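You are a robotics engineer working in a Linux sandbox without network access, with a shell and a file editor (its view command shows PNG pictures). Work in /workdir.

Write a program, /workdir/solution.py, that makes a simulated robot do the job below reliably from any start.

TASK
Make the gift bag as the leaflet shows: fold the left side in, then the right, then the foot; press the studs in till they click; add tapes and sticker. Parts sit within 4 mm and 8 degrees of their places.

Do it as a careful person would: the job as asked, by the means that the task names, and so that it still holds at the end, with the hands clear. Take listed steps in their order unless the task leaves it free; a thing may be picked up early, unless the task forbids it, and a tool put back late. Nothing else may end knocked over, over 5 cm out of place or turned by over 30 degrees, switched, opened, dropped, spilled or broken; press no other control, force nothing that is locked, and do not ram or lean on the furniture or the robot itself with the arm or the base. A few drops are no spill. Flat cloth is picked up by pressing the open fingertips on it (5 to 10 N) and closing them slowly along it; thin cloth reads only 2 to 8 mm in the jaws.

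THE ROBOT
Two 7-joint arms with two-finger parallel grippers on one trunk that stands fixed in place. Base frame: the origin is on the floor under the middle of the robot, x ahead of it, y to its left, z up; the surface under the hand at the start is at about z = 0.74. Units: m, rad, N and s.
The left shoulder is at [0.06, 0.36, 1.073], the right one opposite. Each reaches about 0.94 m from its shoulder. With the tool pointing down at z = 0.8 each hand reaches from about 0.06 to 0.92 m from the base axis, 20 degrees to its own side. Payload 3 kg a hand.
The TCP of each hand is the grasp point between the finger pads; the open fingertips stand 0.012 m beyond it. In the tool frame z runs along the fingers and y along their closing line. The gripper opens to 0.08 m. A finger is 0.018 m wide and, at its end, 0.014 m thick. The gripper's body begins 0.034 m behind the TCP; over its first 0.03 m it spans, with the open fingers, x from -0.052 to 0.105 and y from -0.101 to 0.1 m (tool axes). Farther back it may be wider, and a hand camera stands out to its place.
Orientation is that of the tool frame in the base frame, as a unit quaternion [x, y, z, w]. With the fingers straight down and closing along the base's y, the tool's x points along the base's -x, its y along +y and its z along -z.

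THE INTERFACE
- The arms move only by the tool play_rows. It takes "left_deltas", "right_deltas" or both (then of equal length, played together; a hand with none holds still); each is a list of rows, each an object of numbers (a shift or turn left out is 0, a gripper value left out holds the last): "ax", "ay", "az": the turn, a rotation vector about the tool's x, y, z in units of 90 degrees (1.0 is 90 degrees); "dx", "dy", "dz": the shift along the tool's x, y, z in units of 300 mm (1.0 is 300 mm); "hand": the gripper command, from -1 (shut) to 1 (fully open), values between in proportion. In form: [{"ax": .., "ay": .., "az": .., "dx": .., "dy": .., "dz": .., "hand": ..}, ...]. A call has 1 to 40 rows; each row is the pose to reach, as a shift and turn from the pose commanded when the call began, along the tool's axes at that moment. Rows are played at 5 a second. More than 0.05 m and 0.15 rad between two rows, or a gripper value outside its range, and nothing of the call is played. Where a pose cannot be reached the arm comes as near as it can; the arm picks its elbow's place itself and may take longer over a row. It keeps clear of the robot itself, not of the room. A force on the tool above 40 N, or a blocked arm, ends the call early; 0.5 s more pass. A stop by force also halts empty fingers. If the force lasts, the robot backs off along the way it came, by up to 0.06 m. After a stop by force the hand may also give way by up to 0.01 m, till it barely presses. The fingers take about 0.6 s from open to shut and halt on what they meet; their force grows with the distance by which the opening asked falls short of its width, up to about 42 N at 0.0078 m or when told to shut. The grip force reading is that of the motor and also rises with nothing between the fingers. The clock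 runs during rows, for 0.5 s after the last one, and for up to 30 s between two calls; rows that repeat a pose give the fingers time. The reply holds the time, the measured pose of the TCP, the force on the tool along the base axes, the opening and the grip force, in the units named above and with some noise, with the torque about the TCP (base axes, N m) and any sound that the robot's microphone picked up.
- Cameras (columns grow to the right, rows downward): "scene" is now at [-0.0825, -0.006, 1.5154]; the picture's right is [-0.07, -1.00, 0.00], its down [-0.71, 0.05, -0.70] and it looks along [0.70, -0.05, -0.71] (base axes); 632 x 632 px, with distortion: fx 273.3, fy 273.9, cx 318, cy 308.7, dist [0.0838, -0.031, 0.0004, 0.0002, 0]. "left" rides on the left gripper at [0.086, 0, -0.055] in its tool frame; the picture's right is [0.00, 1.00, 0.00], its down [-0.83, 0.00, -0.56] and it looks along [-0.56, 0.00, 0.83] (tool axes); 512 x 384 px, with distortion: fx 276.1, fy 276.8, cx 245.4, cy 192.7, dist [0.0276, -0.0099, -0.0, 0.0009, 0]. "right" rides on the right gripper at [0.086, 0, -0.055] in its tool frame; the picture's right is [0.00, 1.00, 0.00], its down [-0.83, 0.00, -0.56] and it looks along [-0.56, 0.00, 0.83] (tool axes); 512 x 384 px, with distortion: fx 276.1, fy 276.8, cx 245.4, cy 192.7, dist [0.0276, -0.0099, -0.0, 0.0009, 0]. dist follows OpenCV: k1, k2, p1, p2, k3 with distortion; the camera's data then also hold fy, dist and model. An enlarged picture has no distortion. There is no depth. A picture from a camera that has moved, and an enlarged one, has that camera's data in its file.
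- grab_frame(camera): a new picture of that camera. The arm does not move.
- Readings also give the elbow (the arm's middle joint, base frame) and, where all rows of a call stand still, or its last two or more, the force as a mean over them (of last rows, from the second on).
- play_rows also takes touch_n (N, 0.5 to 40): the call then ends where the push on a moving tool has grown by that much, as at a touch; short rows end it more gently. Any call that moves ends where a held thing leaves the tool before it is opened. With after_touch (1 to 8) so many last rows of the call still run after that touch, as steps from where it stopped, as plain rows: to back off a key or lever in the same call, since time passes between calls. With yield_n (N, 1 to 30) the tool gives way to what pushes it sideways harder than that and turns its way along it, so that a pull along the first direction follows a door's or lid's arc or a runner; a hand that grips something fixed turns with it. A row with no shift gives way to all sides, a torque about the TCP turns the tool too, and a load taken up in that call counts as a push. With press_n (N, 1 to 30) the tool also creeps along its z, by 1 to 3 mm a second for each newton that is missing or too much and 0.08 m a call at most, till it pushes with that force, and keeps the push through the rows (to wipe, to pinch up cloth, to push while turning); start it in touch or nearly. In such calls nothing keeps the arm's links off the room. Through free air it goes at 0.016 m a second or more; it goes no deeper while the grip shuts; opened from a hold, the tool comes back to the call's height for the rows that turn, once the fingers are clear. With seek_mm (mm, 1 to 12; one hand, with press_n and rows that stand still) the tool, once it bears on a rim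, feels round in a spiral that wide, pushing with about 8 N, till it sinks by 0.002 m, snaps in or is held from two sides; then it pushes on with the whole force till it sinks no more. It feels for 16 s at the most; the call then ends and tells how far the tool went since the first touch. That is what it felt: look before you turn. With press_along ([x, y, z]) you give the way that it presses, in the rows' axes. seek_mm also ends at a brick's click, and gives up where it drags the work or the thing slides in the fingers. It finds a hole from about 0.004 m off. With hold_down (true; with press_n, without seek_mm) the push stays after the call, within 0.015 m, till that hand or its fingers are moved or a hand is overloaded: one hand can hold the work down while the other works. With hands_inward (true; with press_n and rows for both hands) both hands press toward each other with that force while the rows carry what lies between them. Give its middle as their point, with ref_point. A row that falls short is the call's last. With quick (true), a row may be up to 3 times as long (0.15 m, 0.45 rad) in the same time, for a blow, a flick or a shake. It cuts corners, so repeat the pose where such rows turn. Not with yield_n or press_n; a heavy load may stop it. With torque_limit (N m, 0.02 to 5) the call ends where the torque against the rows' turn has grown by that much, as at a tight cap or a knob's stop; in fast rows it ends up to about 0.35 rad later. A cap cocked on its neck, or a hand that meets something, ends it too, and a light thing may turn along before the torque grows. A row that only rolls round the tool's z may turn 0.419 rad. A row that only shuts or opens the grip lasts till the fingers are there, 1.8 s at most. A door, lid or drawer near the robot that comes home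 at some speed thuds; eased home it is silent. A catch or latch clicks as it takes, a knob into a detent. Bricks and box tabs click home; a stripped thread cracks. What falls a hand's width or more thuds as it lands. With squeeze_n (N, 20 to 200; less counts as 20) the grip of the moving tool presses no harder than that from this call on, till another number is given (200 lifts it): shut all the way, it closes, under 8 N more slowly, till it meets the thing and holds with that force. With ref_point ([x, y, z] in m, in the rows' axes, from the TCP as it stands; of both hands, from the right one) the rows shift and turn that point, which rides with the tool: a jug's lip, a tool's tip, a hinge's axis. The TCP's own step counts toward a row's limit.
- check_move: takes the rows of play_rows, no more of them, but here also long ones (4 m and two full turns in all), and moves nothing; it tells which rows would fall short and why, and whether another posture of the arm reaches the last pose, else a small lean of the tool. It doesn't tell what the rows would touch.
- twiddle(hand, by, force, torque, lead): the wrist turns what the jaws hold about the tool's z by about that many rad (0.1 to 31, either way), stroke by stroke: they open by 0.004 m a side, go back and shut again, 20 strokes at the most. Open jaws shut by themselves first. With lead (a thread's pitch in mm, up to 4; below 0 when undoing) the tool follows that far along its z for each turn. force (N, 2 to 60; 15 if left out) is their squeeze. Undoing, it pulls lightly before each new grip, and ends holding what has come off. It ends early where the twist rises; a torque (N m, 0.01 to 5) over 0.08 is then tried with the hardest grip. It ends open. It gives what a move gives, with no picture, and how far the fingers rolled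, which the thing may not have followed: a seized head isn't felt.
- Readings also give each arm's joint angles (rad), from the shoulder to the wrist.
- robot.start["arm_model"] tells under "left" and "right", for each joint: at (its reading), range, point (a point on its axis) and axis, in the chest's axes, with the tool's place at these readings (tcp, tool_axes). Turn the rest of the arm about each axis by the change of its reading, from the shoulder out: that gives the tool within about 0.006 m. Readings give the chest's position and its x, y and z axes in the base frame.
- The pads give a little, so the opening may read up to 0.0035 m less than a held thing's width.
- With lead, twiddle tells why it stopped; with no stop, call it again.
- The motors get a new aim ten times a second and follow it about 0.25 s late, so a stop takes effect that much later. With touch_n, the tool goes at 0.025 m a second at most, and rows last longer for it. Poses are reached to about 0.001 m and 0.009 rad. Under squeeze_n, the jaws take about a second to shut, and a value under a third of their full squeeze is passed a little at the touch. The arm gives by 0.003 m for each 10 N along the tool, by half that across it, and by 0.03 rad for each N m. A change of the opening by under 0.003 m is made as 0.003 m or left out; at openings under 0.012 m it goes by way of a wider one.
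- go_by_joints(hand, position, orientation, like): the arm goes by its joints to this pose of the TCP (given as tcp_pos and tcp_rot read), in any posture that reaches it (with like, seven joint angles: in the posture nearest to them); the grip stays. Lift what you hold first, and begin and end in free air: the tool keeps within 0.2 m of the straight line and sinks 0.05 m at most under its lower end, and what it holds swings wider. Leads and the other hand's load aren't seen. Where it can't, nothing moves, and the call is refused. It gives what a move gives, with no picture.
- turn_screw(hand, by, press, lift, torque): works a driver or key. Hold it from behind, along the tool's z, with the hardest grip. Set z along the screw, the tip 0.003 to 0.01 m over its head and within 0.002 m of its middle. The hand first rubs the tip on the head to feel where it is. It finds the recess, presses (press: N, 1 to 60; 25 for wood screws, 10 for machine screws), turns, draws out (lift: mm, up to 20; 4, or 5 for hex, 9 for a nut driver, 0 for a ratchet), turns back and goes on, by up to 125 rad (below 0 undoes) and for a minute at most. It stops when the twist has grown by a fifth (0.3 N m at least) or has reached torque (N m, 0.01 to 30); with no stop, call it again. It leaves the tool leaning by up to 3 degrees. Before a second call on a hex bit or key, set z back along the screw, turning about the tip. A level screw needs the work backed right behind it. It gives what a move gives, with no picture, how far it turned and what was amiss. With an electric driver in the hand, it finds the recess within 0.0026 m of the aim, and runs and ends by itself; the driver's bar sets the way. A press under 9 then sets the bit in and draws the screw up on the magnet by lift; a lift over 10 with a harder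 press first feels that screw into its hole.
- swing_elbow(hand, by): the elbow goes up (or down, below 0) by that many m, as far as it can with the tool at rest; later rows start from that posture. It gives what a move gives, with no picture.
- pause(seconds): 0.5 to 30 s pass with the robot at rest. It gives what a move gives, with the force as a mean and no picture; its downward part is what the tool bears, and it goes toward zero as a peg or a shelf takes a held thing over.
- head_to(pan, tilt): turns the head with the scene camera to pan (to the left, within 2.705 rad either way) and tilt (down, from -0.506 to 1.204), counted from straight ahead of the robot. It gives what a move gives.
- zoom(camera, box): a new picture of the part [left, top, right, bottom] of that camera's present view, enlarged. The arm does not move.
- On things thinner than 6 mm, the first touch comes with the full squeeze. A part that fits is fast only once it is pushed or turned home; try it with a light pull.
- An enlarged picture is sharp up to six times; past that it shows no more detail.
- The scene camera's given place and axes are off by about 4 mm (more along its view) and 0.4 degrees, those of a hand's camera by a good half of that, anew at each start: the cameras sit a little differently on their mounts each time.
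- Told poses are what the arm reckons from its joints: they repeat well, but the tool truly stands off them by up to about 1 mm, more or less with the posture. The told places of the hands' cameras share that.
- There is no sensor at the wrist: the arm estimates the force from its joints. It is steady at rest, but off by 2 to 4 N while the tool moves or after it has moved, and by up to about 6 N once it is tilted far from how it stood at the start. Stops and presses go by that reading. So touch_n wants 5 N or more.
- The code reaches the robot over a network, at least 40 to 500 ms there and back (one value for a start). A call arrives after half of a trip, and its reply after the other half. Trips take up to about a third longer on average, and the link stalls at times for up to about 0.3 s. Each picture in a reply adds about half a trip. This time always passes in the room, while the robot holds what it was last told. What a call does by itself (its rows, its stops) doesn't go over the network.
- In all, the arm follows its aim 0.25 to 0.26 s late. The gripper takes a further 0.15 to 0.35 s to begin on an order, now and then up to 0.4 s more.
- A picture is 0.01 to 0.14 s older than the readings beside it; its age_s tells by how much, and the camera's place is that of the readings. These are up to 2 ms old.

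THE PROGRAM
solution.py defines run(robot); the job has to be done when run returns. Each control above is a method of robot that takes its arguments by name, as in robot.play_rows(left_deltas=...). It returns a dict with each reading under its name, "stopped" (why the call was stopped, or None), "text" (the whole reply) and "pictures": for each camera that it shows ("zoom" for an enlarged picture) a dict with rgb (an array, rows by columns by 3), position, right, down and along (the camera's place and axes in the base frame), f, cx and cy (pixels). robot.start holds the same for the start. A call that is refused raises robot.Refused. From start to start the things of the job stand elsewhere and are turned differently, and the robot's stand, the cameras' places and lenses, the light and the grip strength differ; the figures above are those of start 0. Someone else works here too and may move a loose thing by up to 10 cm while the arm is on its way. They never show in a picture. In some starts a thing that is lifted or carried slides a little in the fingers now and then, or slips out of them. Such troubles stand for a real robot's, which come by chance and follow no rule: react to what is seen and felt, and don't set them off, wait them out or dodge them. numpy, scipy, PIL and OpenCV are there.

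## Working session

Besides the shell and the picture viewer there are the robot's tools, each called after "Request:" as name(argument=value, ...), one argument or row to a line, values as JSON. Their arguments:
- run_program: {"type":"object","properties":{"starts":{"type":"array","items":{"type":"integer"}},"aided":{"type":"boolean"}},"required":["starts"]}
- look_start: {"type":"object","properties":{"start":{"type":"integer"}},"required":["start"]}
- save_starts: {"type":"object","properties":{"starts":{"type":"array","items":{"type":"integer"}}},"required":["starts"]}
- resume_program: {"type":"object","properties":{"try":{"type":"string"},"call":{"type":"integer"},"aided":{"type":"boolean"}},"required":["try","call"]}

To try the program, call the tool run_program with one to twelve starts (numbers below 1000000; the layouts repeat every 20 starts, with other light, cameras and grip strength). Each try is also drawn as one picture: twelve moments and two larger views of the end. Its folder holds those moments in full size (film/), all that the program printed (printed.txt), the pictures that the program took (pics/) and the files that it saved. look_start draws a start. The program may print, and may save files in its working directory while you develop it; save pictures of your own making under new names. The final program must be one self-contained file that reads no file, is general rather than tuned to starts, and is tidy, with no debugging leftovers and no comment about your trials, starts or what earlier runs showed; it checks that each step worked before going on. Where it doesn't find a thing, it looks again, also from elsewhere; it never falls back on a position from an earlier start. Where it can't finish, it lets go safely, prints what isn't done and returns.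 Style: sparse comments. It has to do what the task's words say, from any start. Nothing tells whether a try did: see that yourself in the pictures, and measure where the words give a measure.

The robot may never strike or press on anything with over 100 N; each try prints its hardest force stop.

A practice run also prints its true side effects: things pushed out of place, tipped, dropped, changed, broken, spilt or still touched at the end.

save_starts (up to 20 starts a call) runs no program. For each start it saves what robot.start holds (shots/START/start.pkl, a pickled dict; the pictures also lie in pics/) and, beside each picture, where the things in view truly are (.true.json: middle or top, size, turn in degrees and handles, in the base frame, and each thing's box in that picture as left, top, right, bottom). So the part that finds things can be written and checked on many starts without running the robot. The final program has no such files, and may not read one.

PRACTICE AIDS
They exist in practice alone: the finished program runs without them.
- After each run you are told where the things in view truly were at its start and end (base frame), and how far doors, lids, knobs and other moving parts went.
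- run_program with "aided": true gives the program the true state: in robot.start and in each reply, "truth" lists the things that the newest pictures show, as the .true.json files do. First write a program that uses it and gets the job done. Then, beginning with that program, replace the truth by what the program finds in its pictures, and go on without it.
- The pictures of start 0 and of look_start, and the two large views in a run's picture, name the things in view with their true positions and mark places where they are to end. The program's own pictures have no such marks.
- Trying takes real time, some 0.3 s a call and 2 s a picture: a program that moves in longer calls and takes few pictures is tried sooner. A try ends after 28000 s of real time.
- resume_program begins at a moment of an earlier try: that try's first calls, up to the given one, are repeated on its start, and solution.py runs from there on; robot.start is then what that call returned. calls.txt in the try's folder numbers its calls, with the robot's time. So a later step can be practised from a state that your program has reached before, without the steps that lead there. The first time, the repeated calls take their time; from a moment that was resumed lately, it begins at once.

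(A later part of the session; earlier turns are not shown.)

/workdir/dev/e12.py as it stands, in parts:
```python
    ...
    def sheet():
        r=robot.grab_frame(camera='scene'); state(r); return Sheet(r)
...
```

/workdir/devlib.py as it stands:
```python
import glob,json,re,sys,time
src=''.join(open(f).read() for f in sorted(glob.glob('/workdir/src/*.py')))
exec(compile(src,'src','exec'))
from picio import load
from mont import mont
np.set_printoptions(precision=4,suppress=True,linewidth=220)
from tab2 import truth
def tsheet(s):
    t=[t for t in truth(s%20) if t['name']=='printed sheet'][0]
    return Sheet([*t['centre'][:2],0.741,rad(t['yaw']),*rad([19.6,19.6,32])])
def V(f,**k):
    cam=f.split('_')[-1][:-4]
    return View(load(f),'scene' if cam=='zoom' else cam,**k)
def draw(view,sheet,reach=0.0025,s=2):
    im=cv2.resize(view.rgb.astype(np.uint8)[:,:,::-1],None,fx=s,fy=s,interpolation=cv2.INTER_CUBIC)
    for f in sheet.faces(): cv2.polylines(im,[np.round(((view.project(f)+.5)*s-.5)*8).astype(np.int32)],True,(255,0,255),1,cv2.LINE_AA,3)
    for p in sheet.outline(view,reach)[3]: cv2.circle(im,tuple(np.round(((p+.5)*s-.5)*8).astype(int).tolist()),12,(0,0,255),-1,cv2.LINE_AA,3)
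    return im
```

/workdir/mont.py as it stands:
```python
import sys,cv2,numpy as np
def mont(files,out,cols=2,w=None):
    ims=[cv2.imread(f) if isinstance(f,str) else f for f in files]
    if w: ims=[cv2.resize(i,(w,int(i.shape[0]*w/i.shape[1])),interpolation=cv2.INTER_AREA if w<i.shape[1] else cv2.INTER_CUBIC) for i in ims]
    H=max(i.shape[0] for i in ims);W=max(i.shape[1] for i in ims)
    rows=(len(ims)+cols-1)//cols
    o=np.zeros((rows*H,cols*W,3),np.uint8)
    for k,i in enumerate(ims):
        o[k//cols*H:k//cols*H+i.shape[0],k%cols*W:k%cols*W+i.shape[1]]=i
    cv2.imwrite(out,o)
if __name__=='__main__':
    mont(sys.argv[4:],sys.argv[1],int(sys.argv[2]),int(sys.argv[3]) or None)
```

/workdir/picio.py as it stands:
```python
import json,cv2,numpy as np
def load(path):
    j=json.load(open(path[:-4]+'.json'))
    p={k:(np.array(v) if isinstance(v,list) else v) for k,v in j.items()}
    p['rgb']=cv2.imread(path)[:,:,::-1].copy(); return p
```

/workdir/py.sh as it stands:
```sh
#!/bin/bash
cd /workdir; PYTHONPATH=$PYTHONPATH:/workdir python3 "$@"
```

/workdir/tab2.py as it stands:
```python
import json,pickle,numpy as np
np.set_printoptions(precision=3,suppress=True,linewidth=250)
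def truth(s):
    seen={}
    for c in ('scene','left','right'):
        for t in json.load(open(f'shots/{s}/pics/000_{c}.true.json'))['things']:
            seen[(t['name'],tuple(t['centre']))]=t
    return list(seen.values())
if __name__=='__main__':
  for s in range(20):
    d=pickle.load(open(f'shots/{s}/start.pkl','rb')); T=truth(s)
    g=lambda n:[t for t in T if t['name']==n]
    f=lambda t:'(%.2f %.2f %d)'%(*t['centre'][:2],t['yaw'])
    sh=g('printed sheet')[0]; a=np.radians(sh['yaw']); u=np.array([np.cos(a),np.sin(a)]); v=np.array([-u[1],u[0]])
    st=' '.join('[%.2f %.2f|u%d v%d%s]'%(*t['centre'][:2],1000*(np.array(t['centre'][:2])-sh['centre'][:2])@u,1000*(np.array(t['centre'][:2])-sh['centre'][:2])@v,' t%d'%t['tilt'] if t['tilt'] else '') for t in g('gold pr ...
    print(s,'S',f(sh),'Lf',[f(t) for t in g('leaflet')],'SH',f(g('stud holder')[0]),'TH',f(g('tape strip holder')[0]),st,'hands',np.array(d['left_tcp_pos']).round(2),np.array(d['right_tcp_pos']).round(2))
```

Request:
resume_program(
  try="015_start4",
  call=38,
  aided=true,
)

```text
start 4: the program ran to its end; ended at 162 s after 51 calls; force stops 0; side effects: none; picture: runs/027_start4/film.png
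truly, at the start (base frame, m): printed sheet middle [0.562, 0.043, 0.74], turned -88.0 degrees; white tape strip middle [0.464, -0.299, 0.785], turned -120.0 degrees; white tape strip middle [0.516, -0.329, 0.785], turned -120.0 degrees; purple sticker middle [0.573, -0.36, 0.786], turned -120.0 degrees; gold press stud middle [0.484, 0.315, 0.747], turned 121.0 degrees; gold press stud middle [0.643, 0.352, 0.747], turned 152.0 degrees; gold press stud middle [0.661, 0.234, 0.747], turned -44.0 degrees; printed sheet right flap middle [0.569, -0.081, 0.756], turned to 19.7 degrees (shut 180.0, open 0.0); leaflet middle [0.826, -0.002, 0.873], turned -90.0 degrees; printed sheet left flap middle [0.559, 0.166, 0.756], turned to 19.7 degrees (shut 180.0, open 0.0); stud holder middle [0.568, 0.29, 0.748], turned -90.0 degrees; tape strip holder middle [0.51, -0.349, 0.762], turned -120.0 degrees; printed sheet foot flap middle [0.435, 0.037, 0.751], turned to 32.0 degrees (shut 180.0, open 0.0)
truly, at the end (base frame, m): printed sheet middle [0.565, 0.05, 0.74], turned -86.0 degrees; white tape strip middle [0.464, -0.299, 0.785], turned -120.0 degrees; white tape strip middle [0.516, -0.329, 0.785], turned -120.0 degrees; purple sticker middle [0.573, -0.36, 0.786], turned -120.0 degrees; gold press stud middle [0.476, 0.043, 0.749], turned 123.0 degrees; gold press stud middle [0.472, 0.098, 0.749], turned 154.0 degrees; gold press stud middle [0.48, -0.011, 0.75], turned -44.0 degrees; leaflet middle [0.826, -0.002, 0.873], turned -90.0 degrees; printed sheet right flap middle [0.569, 0.016, 0.744], turned to 179.7 degrees (shut 180.0, open 0.0); printed sheet left flap middle [0.563, 0.084, 0.742], turned to 179.6 degrees (shut 180.0, open 0.0); tape strip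 holder middle [0.51, -0.349, 0.762], turned -120.0 degrees; printed sheet foot flap middle [0.475, 0.043, 0.745], turned to 179.6 degrees (shut 180.0, open 0.0); stud holder middle [0.568, 0.29, 0.748], turned -90.0 degrees
truly, parts that move: printed sheet right flap turns from 180 (shut) to 0 (open) degrees: 19.7 at the start, 19.7 to 179.7 on the way, 179.7 at the end; printed sheet left flap turns from 180 (shut) to 0 (open) degrees: 19.7 at the start, 19.7 to 179.6 on the way, 179.6 at the end; printed sheet foot flap turns from 180 (shut) to 0 (open) degrees: 32 at the start, 32 to 179.7 on the way, 179.6 at the end
(0.0015, 0) 21.0/762.1/-0N 18.0/759.5/3N 15.0/759.4/8N 12.0/759.3/14N 9.0/758.2/21N SNAP [-2.6  3.7 20.9]
[(array([  0.9, -89.1,   8. ]), 0)]
(0, 0.0025) 21.0/761.6/-0N 18.0/759.8/0N 15.0/759.5/10N 12.0/759.4/17N 9.0/758.5/24N SNAP [-3.1  4.4 23.6]
[(array([-55.7, -89.2,   8. ]), 0)]
(-0.0028, 0.0028) 21.0/762.3/0N 18.0/759.8/1N 15.0/759.7/8N 12.0/759.6/14N 9.0/759.3/19N [-3.4  3.7 19.2]
ht_mean force: [-2.39, -0.28, -0.95]
right_wrist_torque: [0.05, -0.2, 0.02]
right_width: 0.0799
right_finger_force: 0.0
right_joint angles: [0.106, -0.37, 0.047, 2.658, 0.021, 0.853, 0.141]
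right_elbow: [0.0219, -0.3602, 1.3971]
left joints allow a turn about the tool's z of: [5.061, -2.094]
the left tool went since the first touch: [0.0024, 0.0049, 0.0]
chest position: [-0.0003, 0.0001, 1.0729]
chest axes: [[1.0, 0.0, 0.0002], [0.0, 1.0, 0.0], [-0.0002, 0.0, 1.0]]
head pan, tilt: [0.019, 0.646]
[0.0029 0.0042 0.0189]
[(array([ 54.9, -89. ,   9. ]), 0)]
[ 0.7285 -0.138   0.8764]
```

```bash
cd /workdir
ls runs/027_start4/pics | tail -8 | tr '\n' ' '; cp $(ls runs/027_start4/pics/*zoom.png | tail -1) /tmp/a.png
```

```text
094_left.json 094_left.png 107_left.json 107_left.png 111_right.json 111_right.png 112_zoom.json 112_zoom.png 
```

View /tmp/a.png

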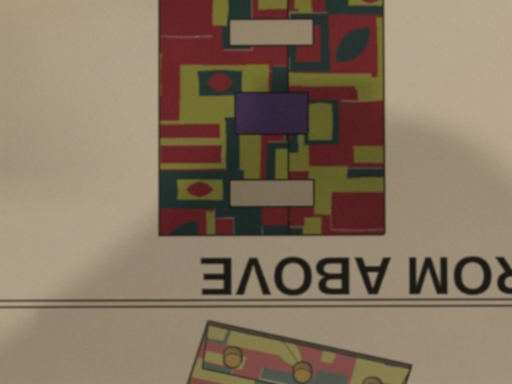

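```bash
cd /workdir && cat > /tmp/m.py <<'E'
from devlib import *
z=V('runs/027_start4/pics/112_zoom.png'); r=V('runs/027_start4/pics/111_right.png')
g=z.rgb.mean(-1)
def edge(prof,a,b):
    d=np.abs(np.diff(prof[a:b])); d=d**2; return a+0.5+(d*np.arange(len(d))).sum()/d.sum()
# bag side edges at several rows
for y in (10,60,120,170,225):
    p=g[y-4:y+5].mean(0); print(y,edge(p,154,163),edge(p,380,391))
print('mouth',edge(g[:,180:360].mean(1),231,241))
p=g[:,240:300].mean(1); print('t1',edge(p,176,184),edge(p,202,209),'t2',edge(p,15,24),edge(p,41,48))
pu=z.green[:,240:270].mean(1); print(np.round(g[86:100,240:268].mean(1)),np.round(g[128:140,240:268].mean(1)))
print(np.round(g[100:125,228:242].mean(0)),np.round(g[100:125,301:314].mean(0)))
p=g[186:200].mean(0); print('t1x',edge(p,226,235),edge(p,309,317)); p=g[25:39].mean(0); print('t2x',edge(p,226,235),edge(p,308,316))
E
./py.sh /tmp/m.py
```

```text
10 157.96417298091856 383.500551466755
60 157.87327645032062 383.9486913199819
120 157.9320303847926 384.25773670041974
170 157.94107776384536 384.62059368658396
225 157.9836620054556 384.95934904840124
mouth 235.33456781388503
t1 180.00151383938885 205.4554608904037 t2 19.358852311950297 44.249832339845426
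[82. 82. 81. 81. 78. 65. 45. 42. 51. 54. 54. 55. 54. 54.] [51. 51. 50. 49. 45. 37. 43. 59. 70. 71. 70. 70.]
[76. 77. 77. 77. 76. 70. 54. 43. 50. 57. 58. 58. 58. 58.] [49. 49. 49. 48. 47. 43. 37. 44. 60. 69. 70. 70. 70.]
t1x 229.92419310423347 312.9159448304841
t2x 229.5584310673723 311.96203566085336
```

```bash
cd /workdir && cp -r src /tmp/src_old && cat > src/10_math.py <<'E'
"""Gift bag: fold the three flaps, press in the studs, add the tapes and the sticker."""
from functools import cached_property
from itertools import product

import cv2
import numpy as np
from scipy.optimize import least_squares
from scipy.spatial.transform import Rotation

X, Y, Z = np.eye(3)
rad, deg = np.radians, np.degrees

TABLE_Z = 0.74
WORK_AREA = np.array(list(product((0.22, 0.98), (-0.56, 0.52), [TABLE_Z])))

# The bag's frame: u to the right, v from the foot to the mouth.
HALF_U, HALF_V = 0.08, 0.11
SIDE, FOOT, FOOT_TAPER = 0.092, 0.04, 0.006
LEFT_FLAP, RIGHT_FLAP, FOOT_FLAP = range(3)
FLAP_NAMES = ("left side", "right side", "foot")
HINGE_RISE = (0.0003, 0.001, 0.002)
OPEN_ANGLES = rad([20.0, 20.0, 32.0])
STUD_PLACES = ((0.0, -0.09), (-0.055, -0.09), (0.055, -0.09))
# Name, colour, length, width and place along v.
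LABELS = (("first tape", "white", 0.06, 0.019, -0.035), ("second tape", "white", 0.06, 0.019, 0.08),
          ("sticker", "purple", 0.052, 0.03, 0.023))


class Trouble(Exception):
    """A step can't go on as planned."""


def unit(v):
    return np.asarray(v, float) / (np.linalg.norm(v) + 1e-12)


def turn(vector):
    return Rotation.from_rotvec(vector).as_matrix()


def heading(angle):
    return np.array([np.cos(angle), np.sin(angle), 0.0])


def azimuth(v):
    return np.arctan2(v[1], v[0])


def apart(a, b):
    """The level distance between two points."""
    return np.hypot(*(a - b)[:2])


def wrap(angle, centre=0.0):
    return centre + (angle - centre + np.pi) % (2 * np.pi) - np.pi


def ramp(x, low, high):
    return np.clip((x - low) / (high - low), 0.0, 1.0)


def disc(size):
    return cv2.getStructuringElement(cv2.MORPH_ELLIPSE, (size, size))


def blobs(mask, least=1):
    """The pixels (column, row) of each connected patch, largest first."""
    count, labels, stats, _ = cv2.connectedComponentsWithStats(mask.astype(np.uint8))
    order = sorted(range(1, count), key=lambda k: -stats[k, 4])
    return [np.argwhere(labels == k)[:, ::-1].astype(float) for k in order if stats[k, 4] >= least]


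def depth_in(polygon, points):
    """How far each point lies inside a convex polygon."""
    polygon = np.asarray(polygon)[:, :2]
    edges = np.roll(polygon, -1, axis=0) - polygon
    normals = np.c_[-edges[:, 1], edges[:, 0]] / (np.linalg.norm(edges, axis=1, keepdims=True) + 1e-12)
    if np.sum(normals * (polygon.mean(0) - polygon)) < 0:
        normals = -normals
    return (np.asarray(points)[..., :2] @ normals.T - np.sum(normals * polygon, axis=1)).min(-1)


class Pose:
    """A place with three axes (columns). Adding a vector shifts it."""

    def __init__(self, at, axes):
        self.at, self.axes = np.array(at, float), np.array(axes, float)

    def __add__(self, shift):
        return Pose(self.at + shift, self.axes)

    def world(self, points):
        return self.at + np.asarray(points) @ self.axes.T

    def local(self, points):
        return (points - self.at) @ self.axes

    def turn_to(self, other):
        return Rotation.from_matrix(self.axes.T @ other.axes).as_rotvec()


class Box:
    """A box between two corners in the axes of a pose."""

    def __init__(self, pose, low, high):
        self.pose, self.low, self.high = pose, np.minimum(low, high), np.maximum(low, high)

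    def points(self, spacing=1.0):
        counts = np.ceil((self.high - self.low) / spacing).astype(int) + 1
        lattice = np.array(list(product(*map(np.linspace, self.low, self.high, counts))))
        return self.pose.world(lattice[np.any(np.isclose(lattice, self.low) | np.isclose(lattice, self.high), axis=1)])

    def gap(self, cloud):
        """The distance to the nearest point of a cloud; below zero where that lies inside."""
        beyond = np.abs(self.pose.local(cloud) - (self.high + self.low) / 2) - (self.high - self.low) / 2
        return (np.linalg.norm(np.maximum(beyond, 0), axis=1) + np.minimum(beyond.max(1), 0)).min(initial=1.0)


def clearance(boxes, cloud):
    return min(box.gap(cloud) for box in boxes)
E
cat > src/20_view.py <<'E'


# ---------------------------------------------------------------- pictures

def chroma(rgb):
    """Greenness and warmth; neither changes in a shadow."""
    r, g, b = np.moveaxis(np.log(rgb + 5.0), -1, 0)
    return np.stack([g - (r + b) / 2, (r - b) / 2], -1)


class View:
    """A picture with its camera. Colours are told relative to the table's, as likenesses from 0 to 1."""

    def __init__(self, picture, camera, mount, tint=None):
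        self.camera = camera
        self.rgb = np.asarray(picture["rgb"], np.float32)
        self.told = Pose(picture["position"], np.c_[picture["right"], picture["down"], picture["along"]])
        self.focal = np.array([picture["f"], picture.get("fy", picture["f"])])
        self.centre = np.array([picture["cx"], picture["cy"]])
        self.dist = np.asarray(picture.get("dist", np.zeros(5)), float)
        self.set_mount(mount)
        smooth = cv2.GaussianBlur(self.rgb, (0, 0), 0.7)
        colour, value = chroma(smooth), smooth.max(-1)
        self.tint, level = self._table_colour(colour[::3, ::3], value[::3, ::3], tint)
        self.green, self.warm = np.moveaxis(colour - self.tint, -1, 0).astype(np.float32)
        self.light = (value / level).astype(np.float32)
        self.hidden = np.zeros(value.shape, bool)

    @staticmethod
    def _table_colour(colour, value, tint):
        colour, value = colour[value > 40], value[value > 40]
        if tint is None:
            greenish = colour[(colour[:, 0] > 0.13) & (colour[:, 0] < 0.32) & (np.abs(colour[:, 1]) < 0.3)]
            tint = np.median(greenish, axis=0) if len(greenish) else np.array([0.2, 0.0])
        for _ in range(3):
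            near = np.linalg.norm(colour - tint, axis=1) < 0.05
            if near.sum() <= 0.03 * len(near):
                return tint, 0.6 * np.percentile(value, 80) if len(value) else 100.0
            tint = np.median(colour[near], axis=0)
        return tint, np.median(value[near])

    @cached_property
    def foreign(self):
        return ramp(np.hypot(np.minimum(self.green, 0.6 * self.green), 1.2 * self.warm), 0.06, 0.13)

    @cached_property
    def paper(self):
        return self.foreign * ramp(self.light, 0.3, 0.5)

    @cached_property
    def vivid(self):
        return self.paper * ramp(np.hypot(self.green + 0.16, self.warm - 0.03), 0.15, 0.25)

    @cached_property
    def white(self):
        return (self.foreign - self.vivid) * ramp(self.light, 0.6, 0.9)

    @cached_property
    def dark(self):
        return ramp(-self.green, 0.04, 0.1) * (1 - ramp(self.light, 0.6, 0.85))

    @cached_property
    def purple(self):
        return ramp(-self.green, 0.25, 0.4) * ramp(0.1 * -self.green - self.warm, 0.0, 0.08)

    @cached_property
    def wood(self):
        return ramp(self.warm, 0.12, 0.2) * ramp(0.2 - np.abs(self.green + 0.04), 0.0, 0.06)

    @cached_property
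    def gold(self):
        return ramp(self.warm + 0.3 * self.green, 0.4, 0.56) * ramp(self.light, 0.15, 0.3)

    def set_mount(self, mount):
        self.eye = Pose(self.told.world(mount[:3]), self.told.axes @ turn(mount[3:]))

    def project(self, points):
        q = self.eye.local(points)
        x, y = np.clip(np.moveaxis(q[..., :2] / np.maximum(q[..., 2:], 1e-3), -1, 0), -1.7, 1.7)
        k1, k2, p1, p2, k3 = self.dist
        r2 = np.minimum(x * x + y * y, 2.9)
        gain = 1 + r2 * (k1 + r2 * (k2 + r2 * k3))
        return self.centre + self.focal * np.stack([x * gain + 2 * p1 * x * y + p2 * (r2 + 2 * x * x),
                                                    y * gain + 2 * p2 * x * y + p1 * (r2 + 2 * y * y)], -1)

    def rays(self, pixels):
        flat = ((np.reshape(pixels, (-1, 1, 2)) - self.centre) / self.focal).astype(np.float64)
        flat = cv2.undistortPoints(flat, np.eye(3), self.dist)[:, 0]
        return np.c_[flat, np.ones(len(flat))] @ self.eye.axes.T

    def meet(self, rays, z):
        """Where rays from the camera meet a level."""
        return self.eye.at + rays * ((z - self.eye.at[2]) / np.minimum(rays[:, 2:], -1e-3))

    def scale(self, point):
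        """Pixels to the metre at a point."""
        return self.focal[0] / max(self.eye.local(point)[2], 1e-3)

    def shows(self, pixels, margin=3):
        size = np.array(self.hidden.shape[::-1]) - 1
        columns, rows = np.clip(np.round(pixels), 0, size).astype(int).T
        return np.all((pixels >= margin) & (pixels <= size - margin), axis=-1) & ~self.hidden[rows, columns]

    @staticmethod
    def sample(image, pixels):
        pixels = pixels.astype(np.float32)
        return cv2.remap(image.astype(np.float32), pixels[..., 0], pixels[..., 1], cv2.INTER_LINEAR)

    def cover(self, solids, grow=0):
        """The pixels that convex solids, each given by points, cover."""
        mask = np.zeros(self.hidden.shape, np.uint8)
        for points in solids:
            points = points[self.eye.local(points)[:, 2] > 0.02]
            if len(points) > 2:
                cv2.fillConvexPoly(mask, cv2.convexHull(np.round(self.project(points) * 8).astype(np.int32)), 1, shift=3)
        return cv2.dilate(mask, disc(2 * grow + 1)) > 0

    def normals(self, points, ahead, middles):
        """The pixels of points on outlines, and the normals there that lead away from the middles."""
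        pixels = self.project(points)
        normals = (self.project(ahead) - pixels)[:, ::-1] * (1, -1)
        normals /= np.linalg.norm(normals, axis=1, keepdims=True) + 1e-9
        return pixels, normals * np.where(np.sum(normals * (pixels - self.project(middles)), axis=1) < 0, -1, 1)[:, None]

    def edges(self, likeness, pixels, normals, reach):
        """Seeks along each outward normal for where `likeness` ends. Gives the spots and which were found."""
        steps = np.arange(-2 * int(reach) - 8, 2 * int(reach) + 9) / 2
        lines = pixels[:, None] + normals[:, None] * steps[:, None]
        sideways = normals[:, None, ::-1] * (1, -1)
        like = sum(self.sample(likeness, lines + k * sideways) for k in (-1, 0, 1)) / 3
        rgb = sum(self.sample(self.rgb, lines + k * sideways) ** 2.2 for k in (-1, 0, 1)) / 3e3
        n = len(steps) - 16
        contrast = sum(like[:, k:k + n] - like[:, 16 - k:16 - k + n] for k in range(7)) / 7
        best = np.argmax(contrast - 0.15 * np.abs(steps[8:-8]) / reach, axis=1)
        rows = np.arange(len(pixels))
        window = rgb[rows[:, None], best[:, None] + np.arange(17)]
        step = window[:, 13:].mean(1) - window[:, :4].mean(1)
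        slope = np.maximum(np.einsum("nkc,nc->nk", np.diff(window[:, 2:15], axis=1), step), 0) ** 2 + 1e-6
        offset = steps[best + 8] + slope @ (np.arange(12) - 5.5) / slope.sum(1) / 2
        found = pixels + normals * offset[:, None]
        return found, (contrast[rows, best] > 0.55) & (np.abs(offset) < reach)

    def match(self, likeness, solids, centre, yaws, span, cell):
        """Slides the silhouette of some solids over the level of `centre`. Gives (score, place, yaw), best first."""
        shadows = [[(self.meet(centre + points @ turn(Z * yaw).T - self.eye.at, centre[2]) - centre)[:, :2] / cell
                    for points in solids] for yaw in yaws]
        half, slide = int(max(np.abs(part).max() for shadow in shadows for part in shadow)) + 6, int(span / cell)
        steps = np.arange(-half - slide, half + slide + 1) * cell
        chart = self.sample(np.where(self.hidden, 0, likeness - 0.5),
                            self.project(centre + X * steps[None, :, None] + Y * steps[:, None, None]))
        found = []
        for yaw, shadow in zip(yaws, shadows):
            inner = np.zeros((2 * half + 1,) * 2, np.uint8)
            for part in shadow:
                cv2.fillConvexPoly(inner, cv2.convexHull(np.round((part + half) * 8).astype(np.int32)), 1, shift=3)
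            outer, rim = cv2.dilate(inner, disc(9)) - inner, inner - cv2.erode(inner, disc(9))
            kernel = (inner / inner.sum() + rim / rim.sum()) / 2 - outer / outer.sum()
            _, score, _, spot = cv2.minMaxLoc(cv2.matchTemplate(chart, kernel.astype(np.float32), cv2.TM_CCORR))
            found.append((score, centre + np.r_[np.array(spot) - slide, 0] * cell, yaw))
        return sorted(found, key=lambda item: -item[0])

    def find(self, likeness, solids, centre, yaw, span, swing, cell):
        """Matches coarsely, then finely. Gives the score and the pose."""
        for coarse in (3, 1):
            step = np.clip(1.5 * coarse * cell / np.abs(np.vstack(solids)[:, :2]).max(), 0.01, 0.15)
            yaws = yaw + step * np.arange(-round(swing / step), round(swing / step) + 1)
            score, centre, yaw = self.match(likeness, solids, centre, yaws, span, coarse * cell)[0]
            span, swing = 16 * cell, 2 * step
        return score, Pose(centre, turn(Z * yaw))
E
cat > src/30_sheet.py <<'E'


# ---------------------------------------------------------------- the sheet

class Sheet:
    """The panel's middle (top face), its yaw and the three flaps' angles."""

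    PANEL = np.array([(-HALF_U, -HALF_V), (HALF_U, -HALF_V), (HALF_U, HALF_V), (-HALF_U, HALF_V)])
    WING = np.array([(0, 0.0023 - HALF_V), (SIDE, 0.0023 - HALF_V), (SIDE, HALF_V), (0, HALF_V)])
    TAPERED = np.array([(0, -HALF_U), (FOOT, FOOT_TAPER - HALF_U), (FOOT, HALF_U - FOOT_TAPER), (0, HALF_U)])
    OUTLINES = (WING * (1, -1), WING, TAPERED, PANEL)

    def __init__(self, state):
        self.state = np.array(state, float)
        self.centre, self.yaw, self.angles = self.state[:3], self.state[3], self.state[4:]
        self.u, self.v = heading(self.yaw), heading(self.yaw + np.pi / 2)

    def at(self, u, v, height=0.0):
        return self.centre + self.u * u + self.v * v + Z * height

    def local(self, points):
        return (points - self.centre) @ np.c_[self.u, self.v, Z]

    def moved(self, centre, yaw):
        return Sheet(np.r_[centre, yaw, self.angles])

    def bent(self, flap, angle):
        state = self.state.copy()
        state[4 + flap] = angle
        return Sheet(state)

    def hinge(self, flap):
        """The middle of a flap's fold line and the level direction in which the open flap points."""
        out = (-self.u, self.u, -self.v)[flap]
        return self.centre + out * (HALF_V if flap == FOOT_FLAP else HALF_U) + Z * HINGE_RISE[flap], out

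    def frames(self):
        """Origin and axes of the left, right and foot flap and of the panel; the last axis leaves the inner face."""
        frames = []
        for flap, angle in enumerate(self.angles):
            origin, out = self.hinge(flap)
            normal = Z * np.cos(angle) - out * np.sin(angle)
            frames.append([origin - HINGE_RISE[flap] * normal, out * np.cos(angle) + Z * np.sin(angle),
                           (-out[1], out[0], 0.0), normal])
        return np.array(frames + [[self.centre, self.u, self.v, Z]])

    def points(self, faces, spots):
        frames = self.frames()[faces]
        return frames[..., 0, :] + frames[..., 1, :] * spots[..., :1] + frames[..., 2, :] * spots[..., 1:]

    def faces(self):
        return [self.points(k, outline) for k, outline in enumerate(self.OUTLINES)]

    def boxes(self):
        return [Box(Pose(frame[0], frame[1:].T), np.r_[outline.min(0), 0], np.r_[outline.max(0), 0])
                for frame, outline in zip(self.frames(), self.OUTLINES)]

    def agreement(self, view):
        """The area (m2) in which the view shows the pale inside or the vivid print as this state would."""
        faces, frames = self.faces(), self.frames()
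        gain = np.zeros(view.hidden.shape, np.float32)
        for k in (3, 0, 1, 2):
            inner = (view.eye.at - frames[k, 0]) @ frames[k, 3] > 0
            mask = view.cover([faces[k]]) & ~view.hidden
            vivid, paper = view.vivid[mask], view.paper[mask]
            gain[mask] = 2 * paper - 1 - (vivid if inner else paper - vivid)
        return gain.sum() / view.scale(self.centre) ** 2

    def outline(self, view, reach):
        """Finds the silhouette in a view: faces, spots on them, normals and pixels, and how many were sought."""
        faces, spots, ahead = [], [], []
        for k, corners in enumerate(self.OUTLINES):
            for a, b in zip(corners, np.roll(corners, -1, axis=0)):
                for s in np.arange(0.004, np.linalg.norm(b - a) - 0.003, 0.004):
                    faces.append(k)
                    spots.append(a + unit(b - a) * s)
                    ahead.append(a + unit(b - a) * (s + 0.001))
        faces, spots, corners = np.array(faces), np.array(spots), np.array(self.faces())
        pixels, normals = view.normals(self.points(faces, spots), self.points(faces, np.array(ahead)), corners.mean(1)[faces])
        scale = view.scale(self.centre)
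        keep = view.shows(pixels, 6) & view.shows(pixels + 3 * normals, 3)
        for polygon, gap in product(view.project(corners), (0.3, 2.0, 2.0 + 0.003 * scale)):
            keep &= depth_in(polygon, pixels + normals * gap) < 0
        faces, spots, pixels, normals = faces[keep], spots[keep], pixels[keep], normals[keep]
        if not keep.any():
            return faces, spots, normals, pixels, 0
        found, good = view.edges(view.paper, pixels, normals, max(reach * scale, 2.5))
        good &= view.shows(found, 5)
        return faces[good], spots[good], normals[good], found[good], len(good)


def softened(miss, width):
    return miss / np.sqrt(1 + (miss / width) ** 2)


def outline_misses(view, sheet, marks, shift=0.0):
    faces, spots, normals, found, _ = marks
    return np.sum((view.project(sheet.points(faces, spots) + shift) - found) * normals, axis=1) / view.scale(sheet.centre)


def fit_sheet(views, sheet, reaches=(0.012, 0.005, 0.0025)):
    """Fits the sheet's silhouette to the views. Gives the sheet and the share of its outline that was seen."""
    prior, scaled = sheet.state, np.zeros(7)
    slack = np.r_[0.01, 0.01, 0.0001, 0.1, 0.06, 0.06, 0.08]

    def misses(scaled):
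        return np.concatenate([outline_misses(view, Sheet(prior + scaled * slack), mark) for view, mark in zip(views, marks)])

    for reach in reaches:
        marks = [Sheet(prior + scaled * slack).outline(view, reach) for view in views]
        if sum(len(mark[0]) for mark in marks) < 15:
            return sheet, 0.0
        scaled = least_squares(lambda x: np.r_[softened(misses(x), reach / 5) / 0.0015, x], scaled, method="lm", max_nfev=90).x
    state = prior + scaled * slack
    state[4:] = np.clip(state[4:], 0.0, np.pi)
    return Sheet(state), np.sum(np.abs(misses(scaled)) < 0.0013) / sum(mark[4] for mark in marks)


def read_angle(views, sheet, flap):
    """The sheet with that flap at the angle which the views agree with best."""
    trials = [sheet.bent(flap, angle) for angle in rad(np.r_[10:130:10, 130:181:4])]
    return max(trials, key=lambda trial: sum(trial.agreement(view) for view in views))


def find_sheet(view, guesses, span, swing):
    """Looks for the sheet round some guesses. Gives it with the share of its outline that was seen."""
    found = []
    for guess in guesses:
        solids = guess.moved(np.zeros(3), 0.0).faces()
        matches = view.match(view.paper, solids, guess.centre, guess.yaw + np.arange(-swing, swing + 0.01, 0.08), span, 0.005)
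        _, centre, yaw = matches[0]
        _, centre, yaw = view.match(view.paper, solids, centre, yaw + np.linspace(-0.09, 0.09, 7), 0.03, 0.003)[0]
        found.append(fit_sheet([view], guess.moved(centre, yaw)))
    return max(found, key=lambda item: item[0].agreement(view) + 0.01 * item[1])


# ---------------------------------------------------------------- the cameras' seats

CAMERA = Pose((0.086, 0, -0.055), np.c_[(0, 1, 0), (-0.8265, 0, -0.5629), (-0.5629, 0, 0.8265)])
MOUNT_SLACK = np.array([0.002, 0.002, 0.0025, 0.004, 0.004, 0.004])
# Edges of a wide open finger's pad that its camera sees, in the tool's axes.
PAD_EDGES = np.array([[(8.32, 41.53, 9.13), (8.7, 49.73, 8.97)], [(8.7, 49.73, 8.97), (8.99, 49.63, -7.98)],
                      [(8.03, 47.64, -7.51), (-8.09, 48.13, -7.05)], [(-8.09, 48.13, -7.05), (-8.33, 41.06, -6.68)]]) / 1000


def pad_marks(view, reach):
    """Points on the finger pads' outlines, with their normals and the pixels where they were found."""
    edges = view.told.world(CAMERA.local(np.stack([PAD_EDGES, PAD_EDGES * (1, -1, 1)])))
    starts, ends = edges[:, :, :1], edges[:, :, 1:]
    points = (starts + (ends - starts) * np.linspace(0.22, 0.78, 5)[:, None]).reshape(-1, 3)
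    middles = np.repeat(edges.mean((1, 2)), 20, axis=0)
    pixels, normals = view.normals(points, np.repeat(ends.reshape(-1, 3), 5, axis=0), middles)
    level = np.median(view.sample(view.light, view.project(0.7 * middles + 0.3 * points)[None]))
    found, good = view.edges(1 - ramp(view.light / max(level, 0.02), 1.3, 1.7), pixels, normals, reach)
    return points[good], normals[good], found[good]


def fit_mounts(views, sheet):
    """Finds how each camera sits, from the sheet's outline and the open fingers. Gives mounts, sheet and shares."""
    cameras = sorted({view.camera for view in views})
    slack = np.concatenate([(0.01, 0.01, 0.003, 0.1, 0.06, 0.06, 0.08)] + [np.full(3 * len(views), 0.0005)]
                           + [MOUNT_SLACK * (1.7 if name == "scene" else 1.0) for name in cameras])

    def apply(scaled):
        x = scaled * slack
        mounts = dict(zip(cameras, x[7 + 3 * len(views):].reshape(-1, 6)))
        for view in views:
            view.set_mount(mounts[view.camera])
        return mounts, Sheet(sheet.state + x[:7]), x[7:7 + 3 * len(views)].reshape(-1, 3)

    def cost(scaled):
        _, trial, shifts = apply(scaled)
        misses = [softened(outline_misses(view, trial, mark, shift), reach / 5) / 0.0009
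                  for view, mark, shift in zip(views, marks, shifts)]
        misses += [softened(np.sum((view.project(points) - found) * normals, axis=1), pad_reach / 4) / 0.7
                   for view, (points, normals, found) in pads]
        return np.concatenate(misses + [scaled])

    scaled = np.zeros(len(slack))
    for reach, pad_reach in ((0.016, 0), (0.007, 0), (0.004, 9), (0.003, 3)):
        _, fitted, _ = apply(scaled)
        marks = [fitted.outline(view, reach) for view in views]
        pads = [(view, pad_marks(view, pad_reach)) for view in views if pad_reach and view.camera != "scene"]
        scaled = least_squares(cost, scaled, method="lm", max_nfev=6 * len(slack)).x
    mounts, fitted, shifts = apply(scaled)
    shares = [np.sum(np.abs(outline_misses(view, fitted, mark, shift)) < 0.0013) / max(mark[4], 1)
              for view, mark, shift in zip(views, marks, shifts)]
    return mounts, fitted, shares
E
cat > src/35_parts.py <<'E'


# ---------------------------------------------------------------- the other things on the table

RACK_TOP = 0.045
# Colour, and the box in the thing's own axes: tilt, low corner and high corner.
FIXTURES = {"leaflet": ("foreign", rad(-20), (-0.21, 0, 0), (0.21, 0, 0.282)),
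            "stud holder": ("wood", 0.0, (-0.018, -0.07, 0), (0.018, 0.07, 0.016)),
            "tape holder": ("dark", 0.0, (-0.025, -0.095, 0), (0.025, 0.095, RACK_TOP))}


def find_fixture(view, name, table_z):
    """The thing's box, or None."""
    colour, tilt, low, high = FIXTURES[name]
    solid = Box(Pose(np.zeros(3), turn(X * tilt)), low, high).points()
    centre, yaw, span, swing = np.r_[WORK_AREA.mean(0)[:2], table_z], -np.pi / 2, 0.6, np.pi / 2
    for _ in range(2):
        score, pose = view.find(getattr(view, colour), [solid], centre, yaw, span, swing, 0.002)
        centre, yaw, span, swing = pose.at, wrap(azimuth(pose.axes[:, 0]), -np.pi / 2), 0.05, 0.3
    return Box(Pose(centre, pose.axes @ turn(X * tilt)), low, high) if score > 0.25 else None


def find_table(view, table_z):
    """The outline of the table's top, as far as it is in view."""
    patches = blobs(cv2.morphologyEx((view.foreign < 0.4).astype(np.uint8) * (view.light > 0.45), cv2.MORPH_OPEN, disc(9)), 1500)
    if not patches:
        raise Trouble("the table isn't in view")
    hull = cv2.convexHull(np.vstack(patches[:1]).astype(np.float32))[:, 0]
    corners = view.meet(view.rays(cv2.approxPolyDP(hull, 2.0, True)[:, 0]), table_z)
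    return corners


def find_label(view, label, centre, yaw, span, cell):
    """Looks for a tape or the sticker lying level. Gives the score and its pose."""
    _, colour, length, width, _ = label
    solid = np.array(list(product((-length / 2, length / 2), (-width / 2, width / 2), [0.0])))
    return view.find(getattr(view, colour), [solid], centre, yaw, span, 0.25, cell)


class Stud:
    """The middle of a stud's head, and its axis from the pin to the top."""

    PROFILE = np.array([(0.9, -9.0), (1.6, -8.0), (6.8, -5.0), (7.0, -4.5), (7.0, 2.5), (6.5, 3.7), (5.2, 4.5), (0, 5.0)]) / 1000
    RESTING_TILTS = rad([0, 33, 92, 180])

    def __init__(self, centre, axis=Z):
        self.centre, self.axis = np.array(centre, float), unit(axis)
        self.tilt = np.arccos(np.clip(self.axis[2], -1, 1))

    def extent(self, directions):
        """How far it reaches from the head's middle in each direction."""
        along = (directions @ self.axis)[..., None]
        return (self.PROFILE[:, 0] * np.sqrt(np.maximum(1 - along ** 2, 0)) + self.PROFILE[:, 1] * along).max(-1)

    def points(self):
        return self.centre + 0.007 * np.array([heading(a) + Z * h for a in np.arange(8) * np.pi / 4 for h in (-0.7, 0.7)])


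def gold_patches(view, level, least):
    """Patches of gold that cover at least that share of a stud, each with its place on a level."""
    found = []
    for patch in blobs(cv2.morphologyEx((view.gold > 0.5).astype(np.uint8) * ~view.hidden, cv2.MORPH_CLOSE, disc(3)), 6):
        place = view.meet(view.rays(patch.mean(0)), level)[0]
        if least < len(patch) / (np.pi * (0.007 * view.scale(place)) ** 2) < 4:
            found.append((place, patch))
    return found


def fit_stud(views, near):
    """Fits a stud to its silhouettes in close views from different sides. Gives it, or None."""
    eyes, normals, sights = [], [], []
    for view in views:
        patches = [item for item in gold_patches(view, near[2], 0.3) if apart(item[0], near) < 0.02]
        if not patches:
            return None
        patch = min(patches, key=lambda item: apart(item[0], near))[1]
        ways = np.array([heading(a)[:2] for a in np.arange(48) * np.pi / 24])
        rim, good = view.edges(view.gold, patch[np.argmax(patch @ ways.T, axis=0)], ways, 4)
        good &= view.shows(rim + 4 * ways)
        planes = np.cross(view.rays(rim + ways[:, ::-1] * (-1, 1)), view.rays(rim))[good]
        normals.append(planes / np.linalg.norm(planes, axis=1, keepdims=True))
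        eyes.append(np.tile(view.eye.at, (len(planes), 1)))
        sights.append(np.tile(view.eye.axes[None, :, :2], (len(planes), 1, 1)))
    counts = [len(part) for part in normals]
    if min(counts) < 20:
        return None
    eyes, normals, sights = np.vstack(eyes), np.vstack(normals), np.vstack(sights)

    def stud(x, axes):
        return Stud(near + x[:3] / 1000, axes @ (x[3], x[4], 1.0))

    def cost(x, axes):
        # The last numbers let each silhouette slide a little in its picture.
        trial, slides = stud(x, axes), np.repeat(x[5:].reshape(-1, 2), counts, axis=0) / 1000
        centres = trial.centre + np.einsum("nij,nj->ni", sights, slides)
        misses = np.sum(normals * (centres - eyes), axis=1) + trial.extent(normals)
        return np.r_[softened(misses, 0.0004) / 0.0003, x[5:] / 0.5]

    fits = []
    for tilt, way in [(0, 0), (np.pi, 0)] + list(product(rad([35, 90, 135]), np.arange(6) * np.pi / 3)):
        axes = turn(heading(way) * tilt)
        fit = least_squares(cost, np.zeros(5 + 2 * len(views)), args=(axes,), method="lm", max_nfev=150)
        fits.append((fit.cost / len(normals), stud(fit.x, axes)))
    misfit, best = min(fits, key=lambda item: item[0])
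    best.misfit, best.fits = misfit, fits
    return best if misfit < 0.4 else None
E
cat > devlib.py <<'E'
import glob,json,re,sys,time
src=''.join(open(f).read() for f in sorted(glob.glob('/workdir/src/*.py')))
exec(compile(src,'src','exec'))
from picio import load
from mont import mont
np.set_printoptions(precision=4,suppress=True,linewidth=220)
from tab2 import truth
def tsheet(s):
    t=[t for t in truth(s%20) if t['name']=='printed sheet'][0]
    return Sheet([*t['centre'][:2],0.741,rad(t['yaw']),*rad([19.6,19.6,32])])
def V(f,cam=None,mount=np.zeros(6),**k):
    cam=cam or f.split('_')[-1][:-4]
    return View(load(f),'scene' if cam=='zoom' else cam,mount,**k)
def canvas(view,s=2): return cv2.resize(view.rgb.astype(np.uint8)[:,:,::-1],None,fx=s,fy=s,interpolation=cv2.INTER_CUBIC)
def poly(im,view,pts,col=(255,0,255),hull=True):
    s=im.shape[1]/view.rgb.shape[1]; q=np.round(((view.project(pts)+.5)*s-.5)*8).astype(np.int32)
    cv2.polylines(im,[cv2.convexHull(q) if hull else q],True,col,1,cv2.LINE_AA,3)
def draw(view,sheet,reach=0.0025,s=2):
    im=canvas(view,s)
    for f in sheet.faces(): poly(im,view,f)
    for p in sheet.outline(view,reach)[3]: cv2.circle(im,tuple(np.round(((p+.5)*s-.5)*8).astype(int).tolist()),6*s,(0,0,255),-1,cv2.LINE_AA,3)
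    return im
E
cat > t/t6.py <<'E'
from devlib import *
ims=[]
for s in range(20,30):
    t0=time.time()
    v=V(f'runs/019_start{s}/pics/006_zoom.png'); T=tsheet(s)
    table=find_table(v,0.74); off=~v.cover([table],1); v.hidden=off.copy()
    lf=find_fixture(v,'leaflet',0.74); v.hidden|=v.cover([lf.points()],1)
    g=[Sheet([0.6,0,0.741,y,*OPEN_ANGLES]) for y in (-np.pi/2,np.pi/2)]
    S,q=find_sheet(v,g,0.5,np.pi/2)
    v.hidden=off|v.cover(S.faces(),2); B={}
    for n in FIXTURES:
        B[n]=find_fixture(v,n,0.74)
        if B[n]: v.hidden|=v.cover([B[n].points()],1)
    v.hidden=off
    st=[p for p,_ in gold_patches(v,0.749,0.25)]
    tt={t['name']:t for t in truth(s%20)}
    o=[]
    for n,m in (('leaflet','leaflet'),('stud holder','stud holder'),('tape holder','tape strip holder')):
        if m in tt and B[n]: o.append((((B[n].pose.at-tt[m]['centre'])[:2]*1e3).round(),round(deg(azimuth(B[n].pose.axes[:,0]))-tt[m]['yaw'])))
    print(s,((S.centre-T.centre)*1e3).round(1),round(deg(wrap(S.yaw-T.yaw)),1),deg(S.angles).round(),round(q,2),o,len(st),round(time.time()-t0,1))
    im=draw(v,S,s=1); poly(im,v,table,(0,255,255))
    for b in B.values():
        if b: poly(im,v,b.points(),(255,255,0))
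    for p in st: poly(im,v,Stud(p).points()*1.0,(0,0,255))
    ims.append(im[100:480])
mont(ims[1:],'/tmp/a.png',3,632)
E
./py.sh t/t6.py
```

```text
20 [ -3.8 -22.8   0. ] 0.1 [20. 20. 33.] 0.37 [(array([ 4., -0.]), 0), (array([ 3., -0.]), 0)] 0 1.9Traceback (most recent call last):
  File "/workdir/t/t6.py", line 7, in <module>
    lf=find_fixture(v,'leaflet',0.74); v.hidden|=v.cover([lf.points()],1)
                                                          ^^^^^^^^^
AttributeError: 'NoneType' object has no attribute 'points'
```

View /tmp/a.png

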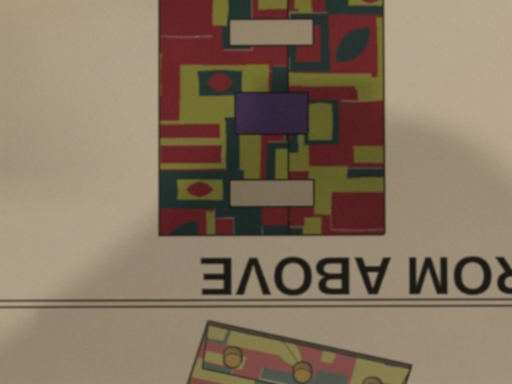

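```bash
cd /workdir && sed -i 's/    return Box(Pose(centre, pose.axes @ turn(X \* tilt)), low, high) if score > 0.25 else None/    print(name[:4],round(score,2),end=" ")\n    return Box(Pose(centre, pose.axes @ turn(X * tilt)), low, high) if score > 0.1 else None/' src/35_parts.py && ./py.sh t/t6.py
```

```text
leaf 0.32 leaf 0.27 stud 0.82 tape 0.55 20 [ -3.8 -22.8   0. ] 0.1 [20. 20. 33.] 0.37 [(array([ 4., -0.]), 0), (array([ 3., -0.]), 0)] 0 2.2
leaf 0.22 leaf 0.25 stud 0.23 tape 0.5 21 [299.2  72.5  -0. ] -171.7 [20. 20. 32.] 0.58 [(array([-393.,   43.]), 4), (array([ 174., -500.]), -17), (array([-4., 11.]), 2)] 3 1.8
leaf 0.23 leaf 0.26 stud 0.23 tape 0.51 22 [270.9  58.7   0. ] -156.1 [20. 20. 32.] 0.53 [(array([-407.,   63.]), 4), (array([116.,  44.]), 17), (array([0., 3.]), -2)] 3 1.7
leaf 0.28 leaf 0.29 stud 0.86 tape 0.6 23 [-0.8  6.7  0. ] -0.6 [20. 20. 33.] 0.95 [(array([-92.,   5.]), 0), (array([2., 8.]), 0), (array([1., 4.]), -1)] 3 2.0
leaf 0.23 leaf 0.31 stud 0.24 tape 0.67 24 [-34.6  98.2   0. ] 178.3 [21. 20. 32.] 0.31 [(array([-84.,   4.]), 0), (array([  20., -302.]), 0), (array([4., 3.]), -1)] 3 2.2
leaf 0.28 leaf 0.31 stud 0.38 tape 0.66 25 [265.6  58.9   0. ] -164.5 [21. 20. 32.] 0.65 [(array([-383.,   -4.]), -25), (array([-2.,  8.]), 0), (array([ 2., 10.]), 0)] 2 2.0
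leaf 0.19 leaf 0.21 stud 0.23 tape 0.68 26 [295.6  56.4  -0. ] 162.8 [20. 20. 32.] 0.53 [(array([-420.,   51.]), 5), (array([92., 66.]), 20), (array([ 7., -6.]), 0)] 3 1.9
leaf 0.33 leaf 0.31 stud 0.88 tape 0.2 27 [304.2  59.3   0. ] 173.8 [20. 21. 32.] 0.34 [(array([-398.,  -86.]), 20), (array([6., 2.]), 0), (array([-90., 537.]), 5)] 1 2.2
leaf 0.37 leaf 0.36 stud 0.22 tape 0.58 28 [  -6. -109.    0.] 82.9 [20. 20. 32.] 0.0 [(array([ 284., -442.]), 79), (array([-7.,  6.]), 1)] 0 1.9
leaf 0.17 leaf 0.21 stud 0.44 tape 0.57 29 [269.2  15.6  -0. ] 171.7 [20. 20. 32.] 0.5 [(array([-402.,  -11.]), -4), (array([0., 4.]), 0), (array([-10.,   7.]), 0)] 3 1.8
```

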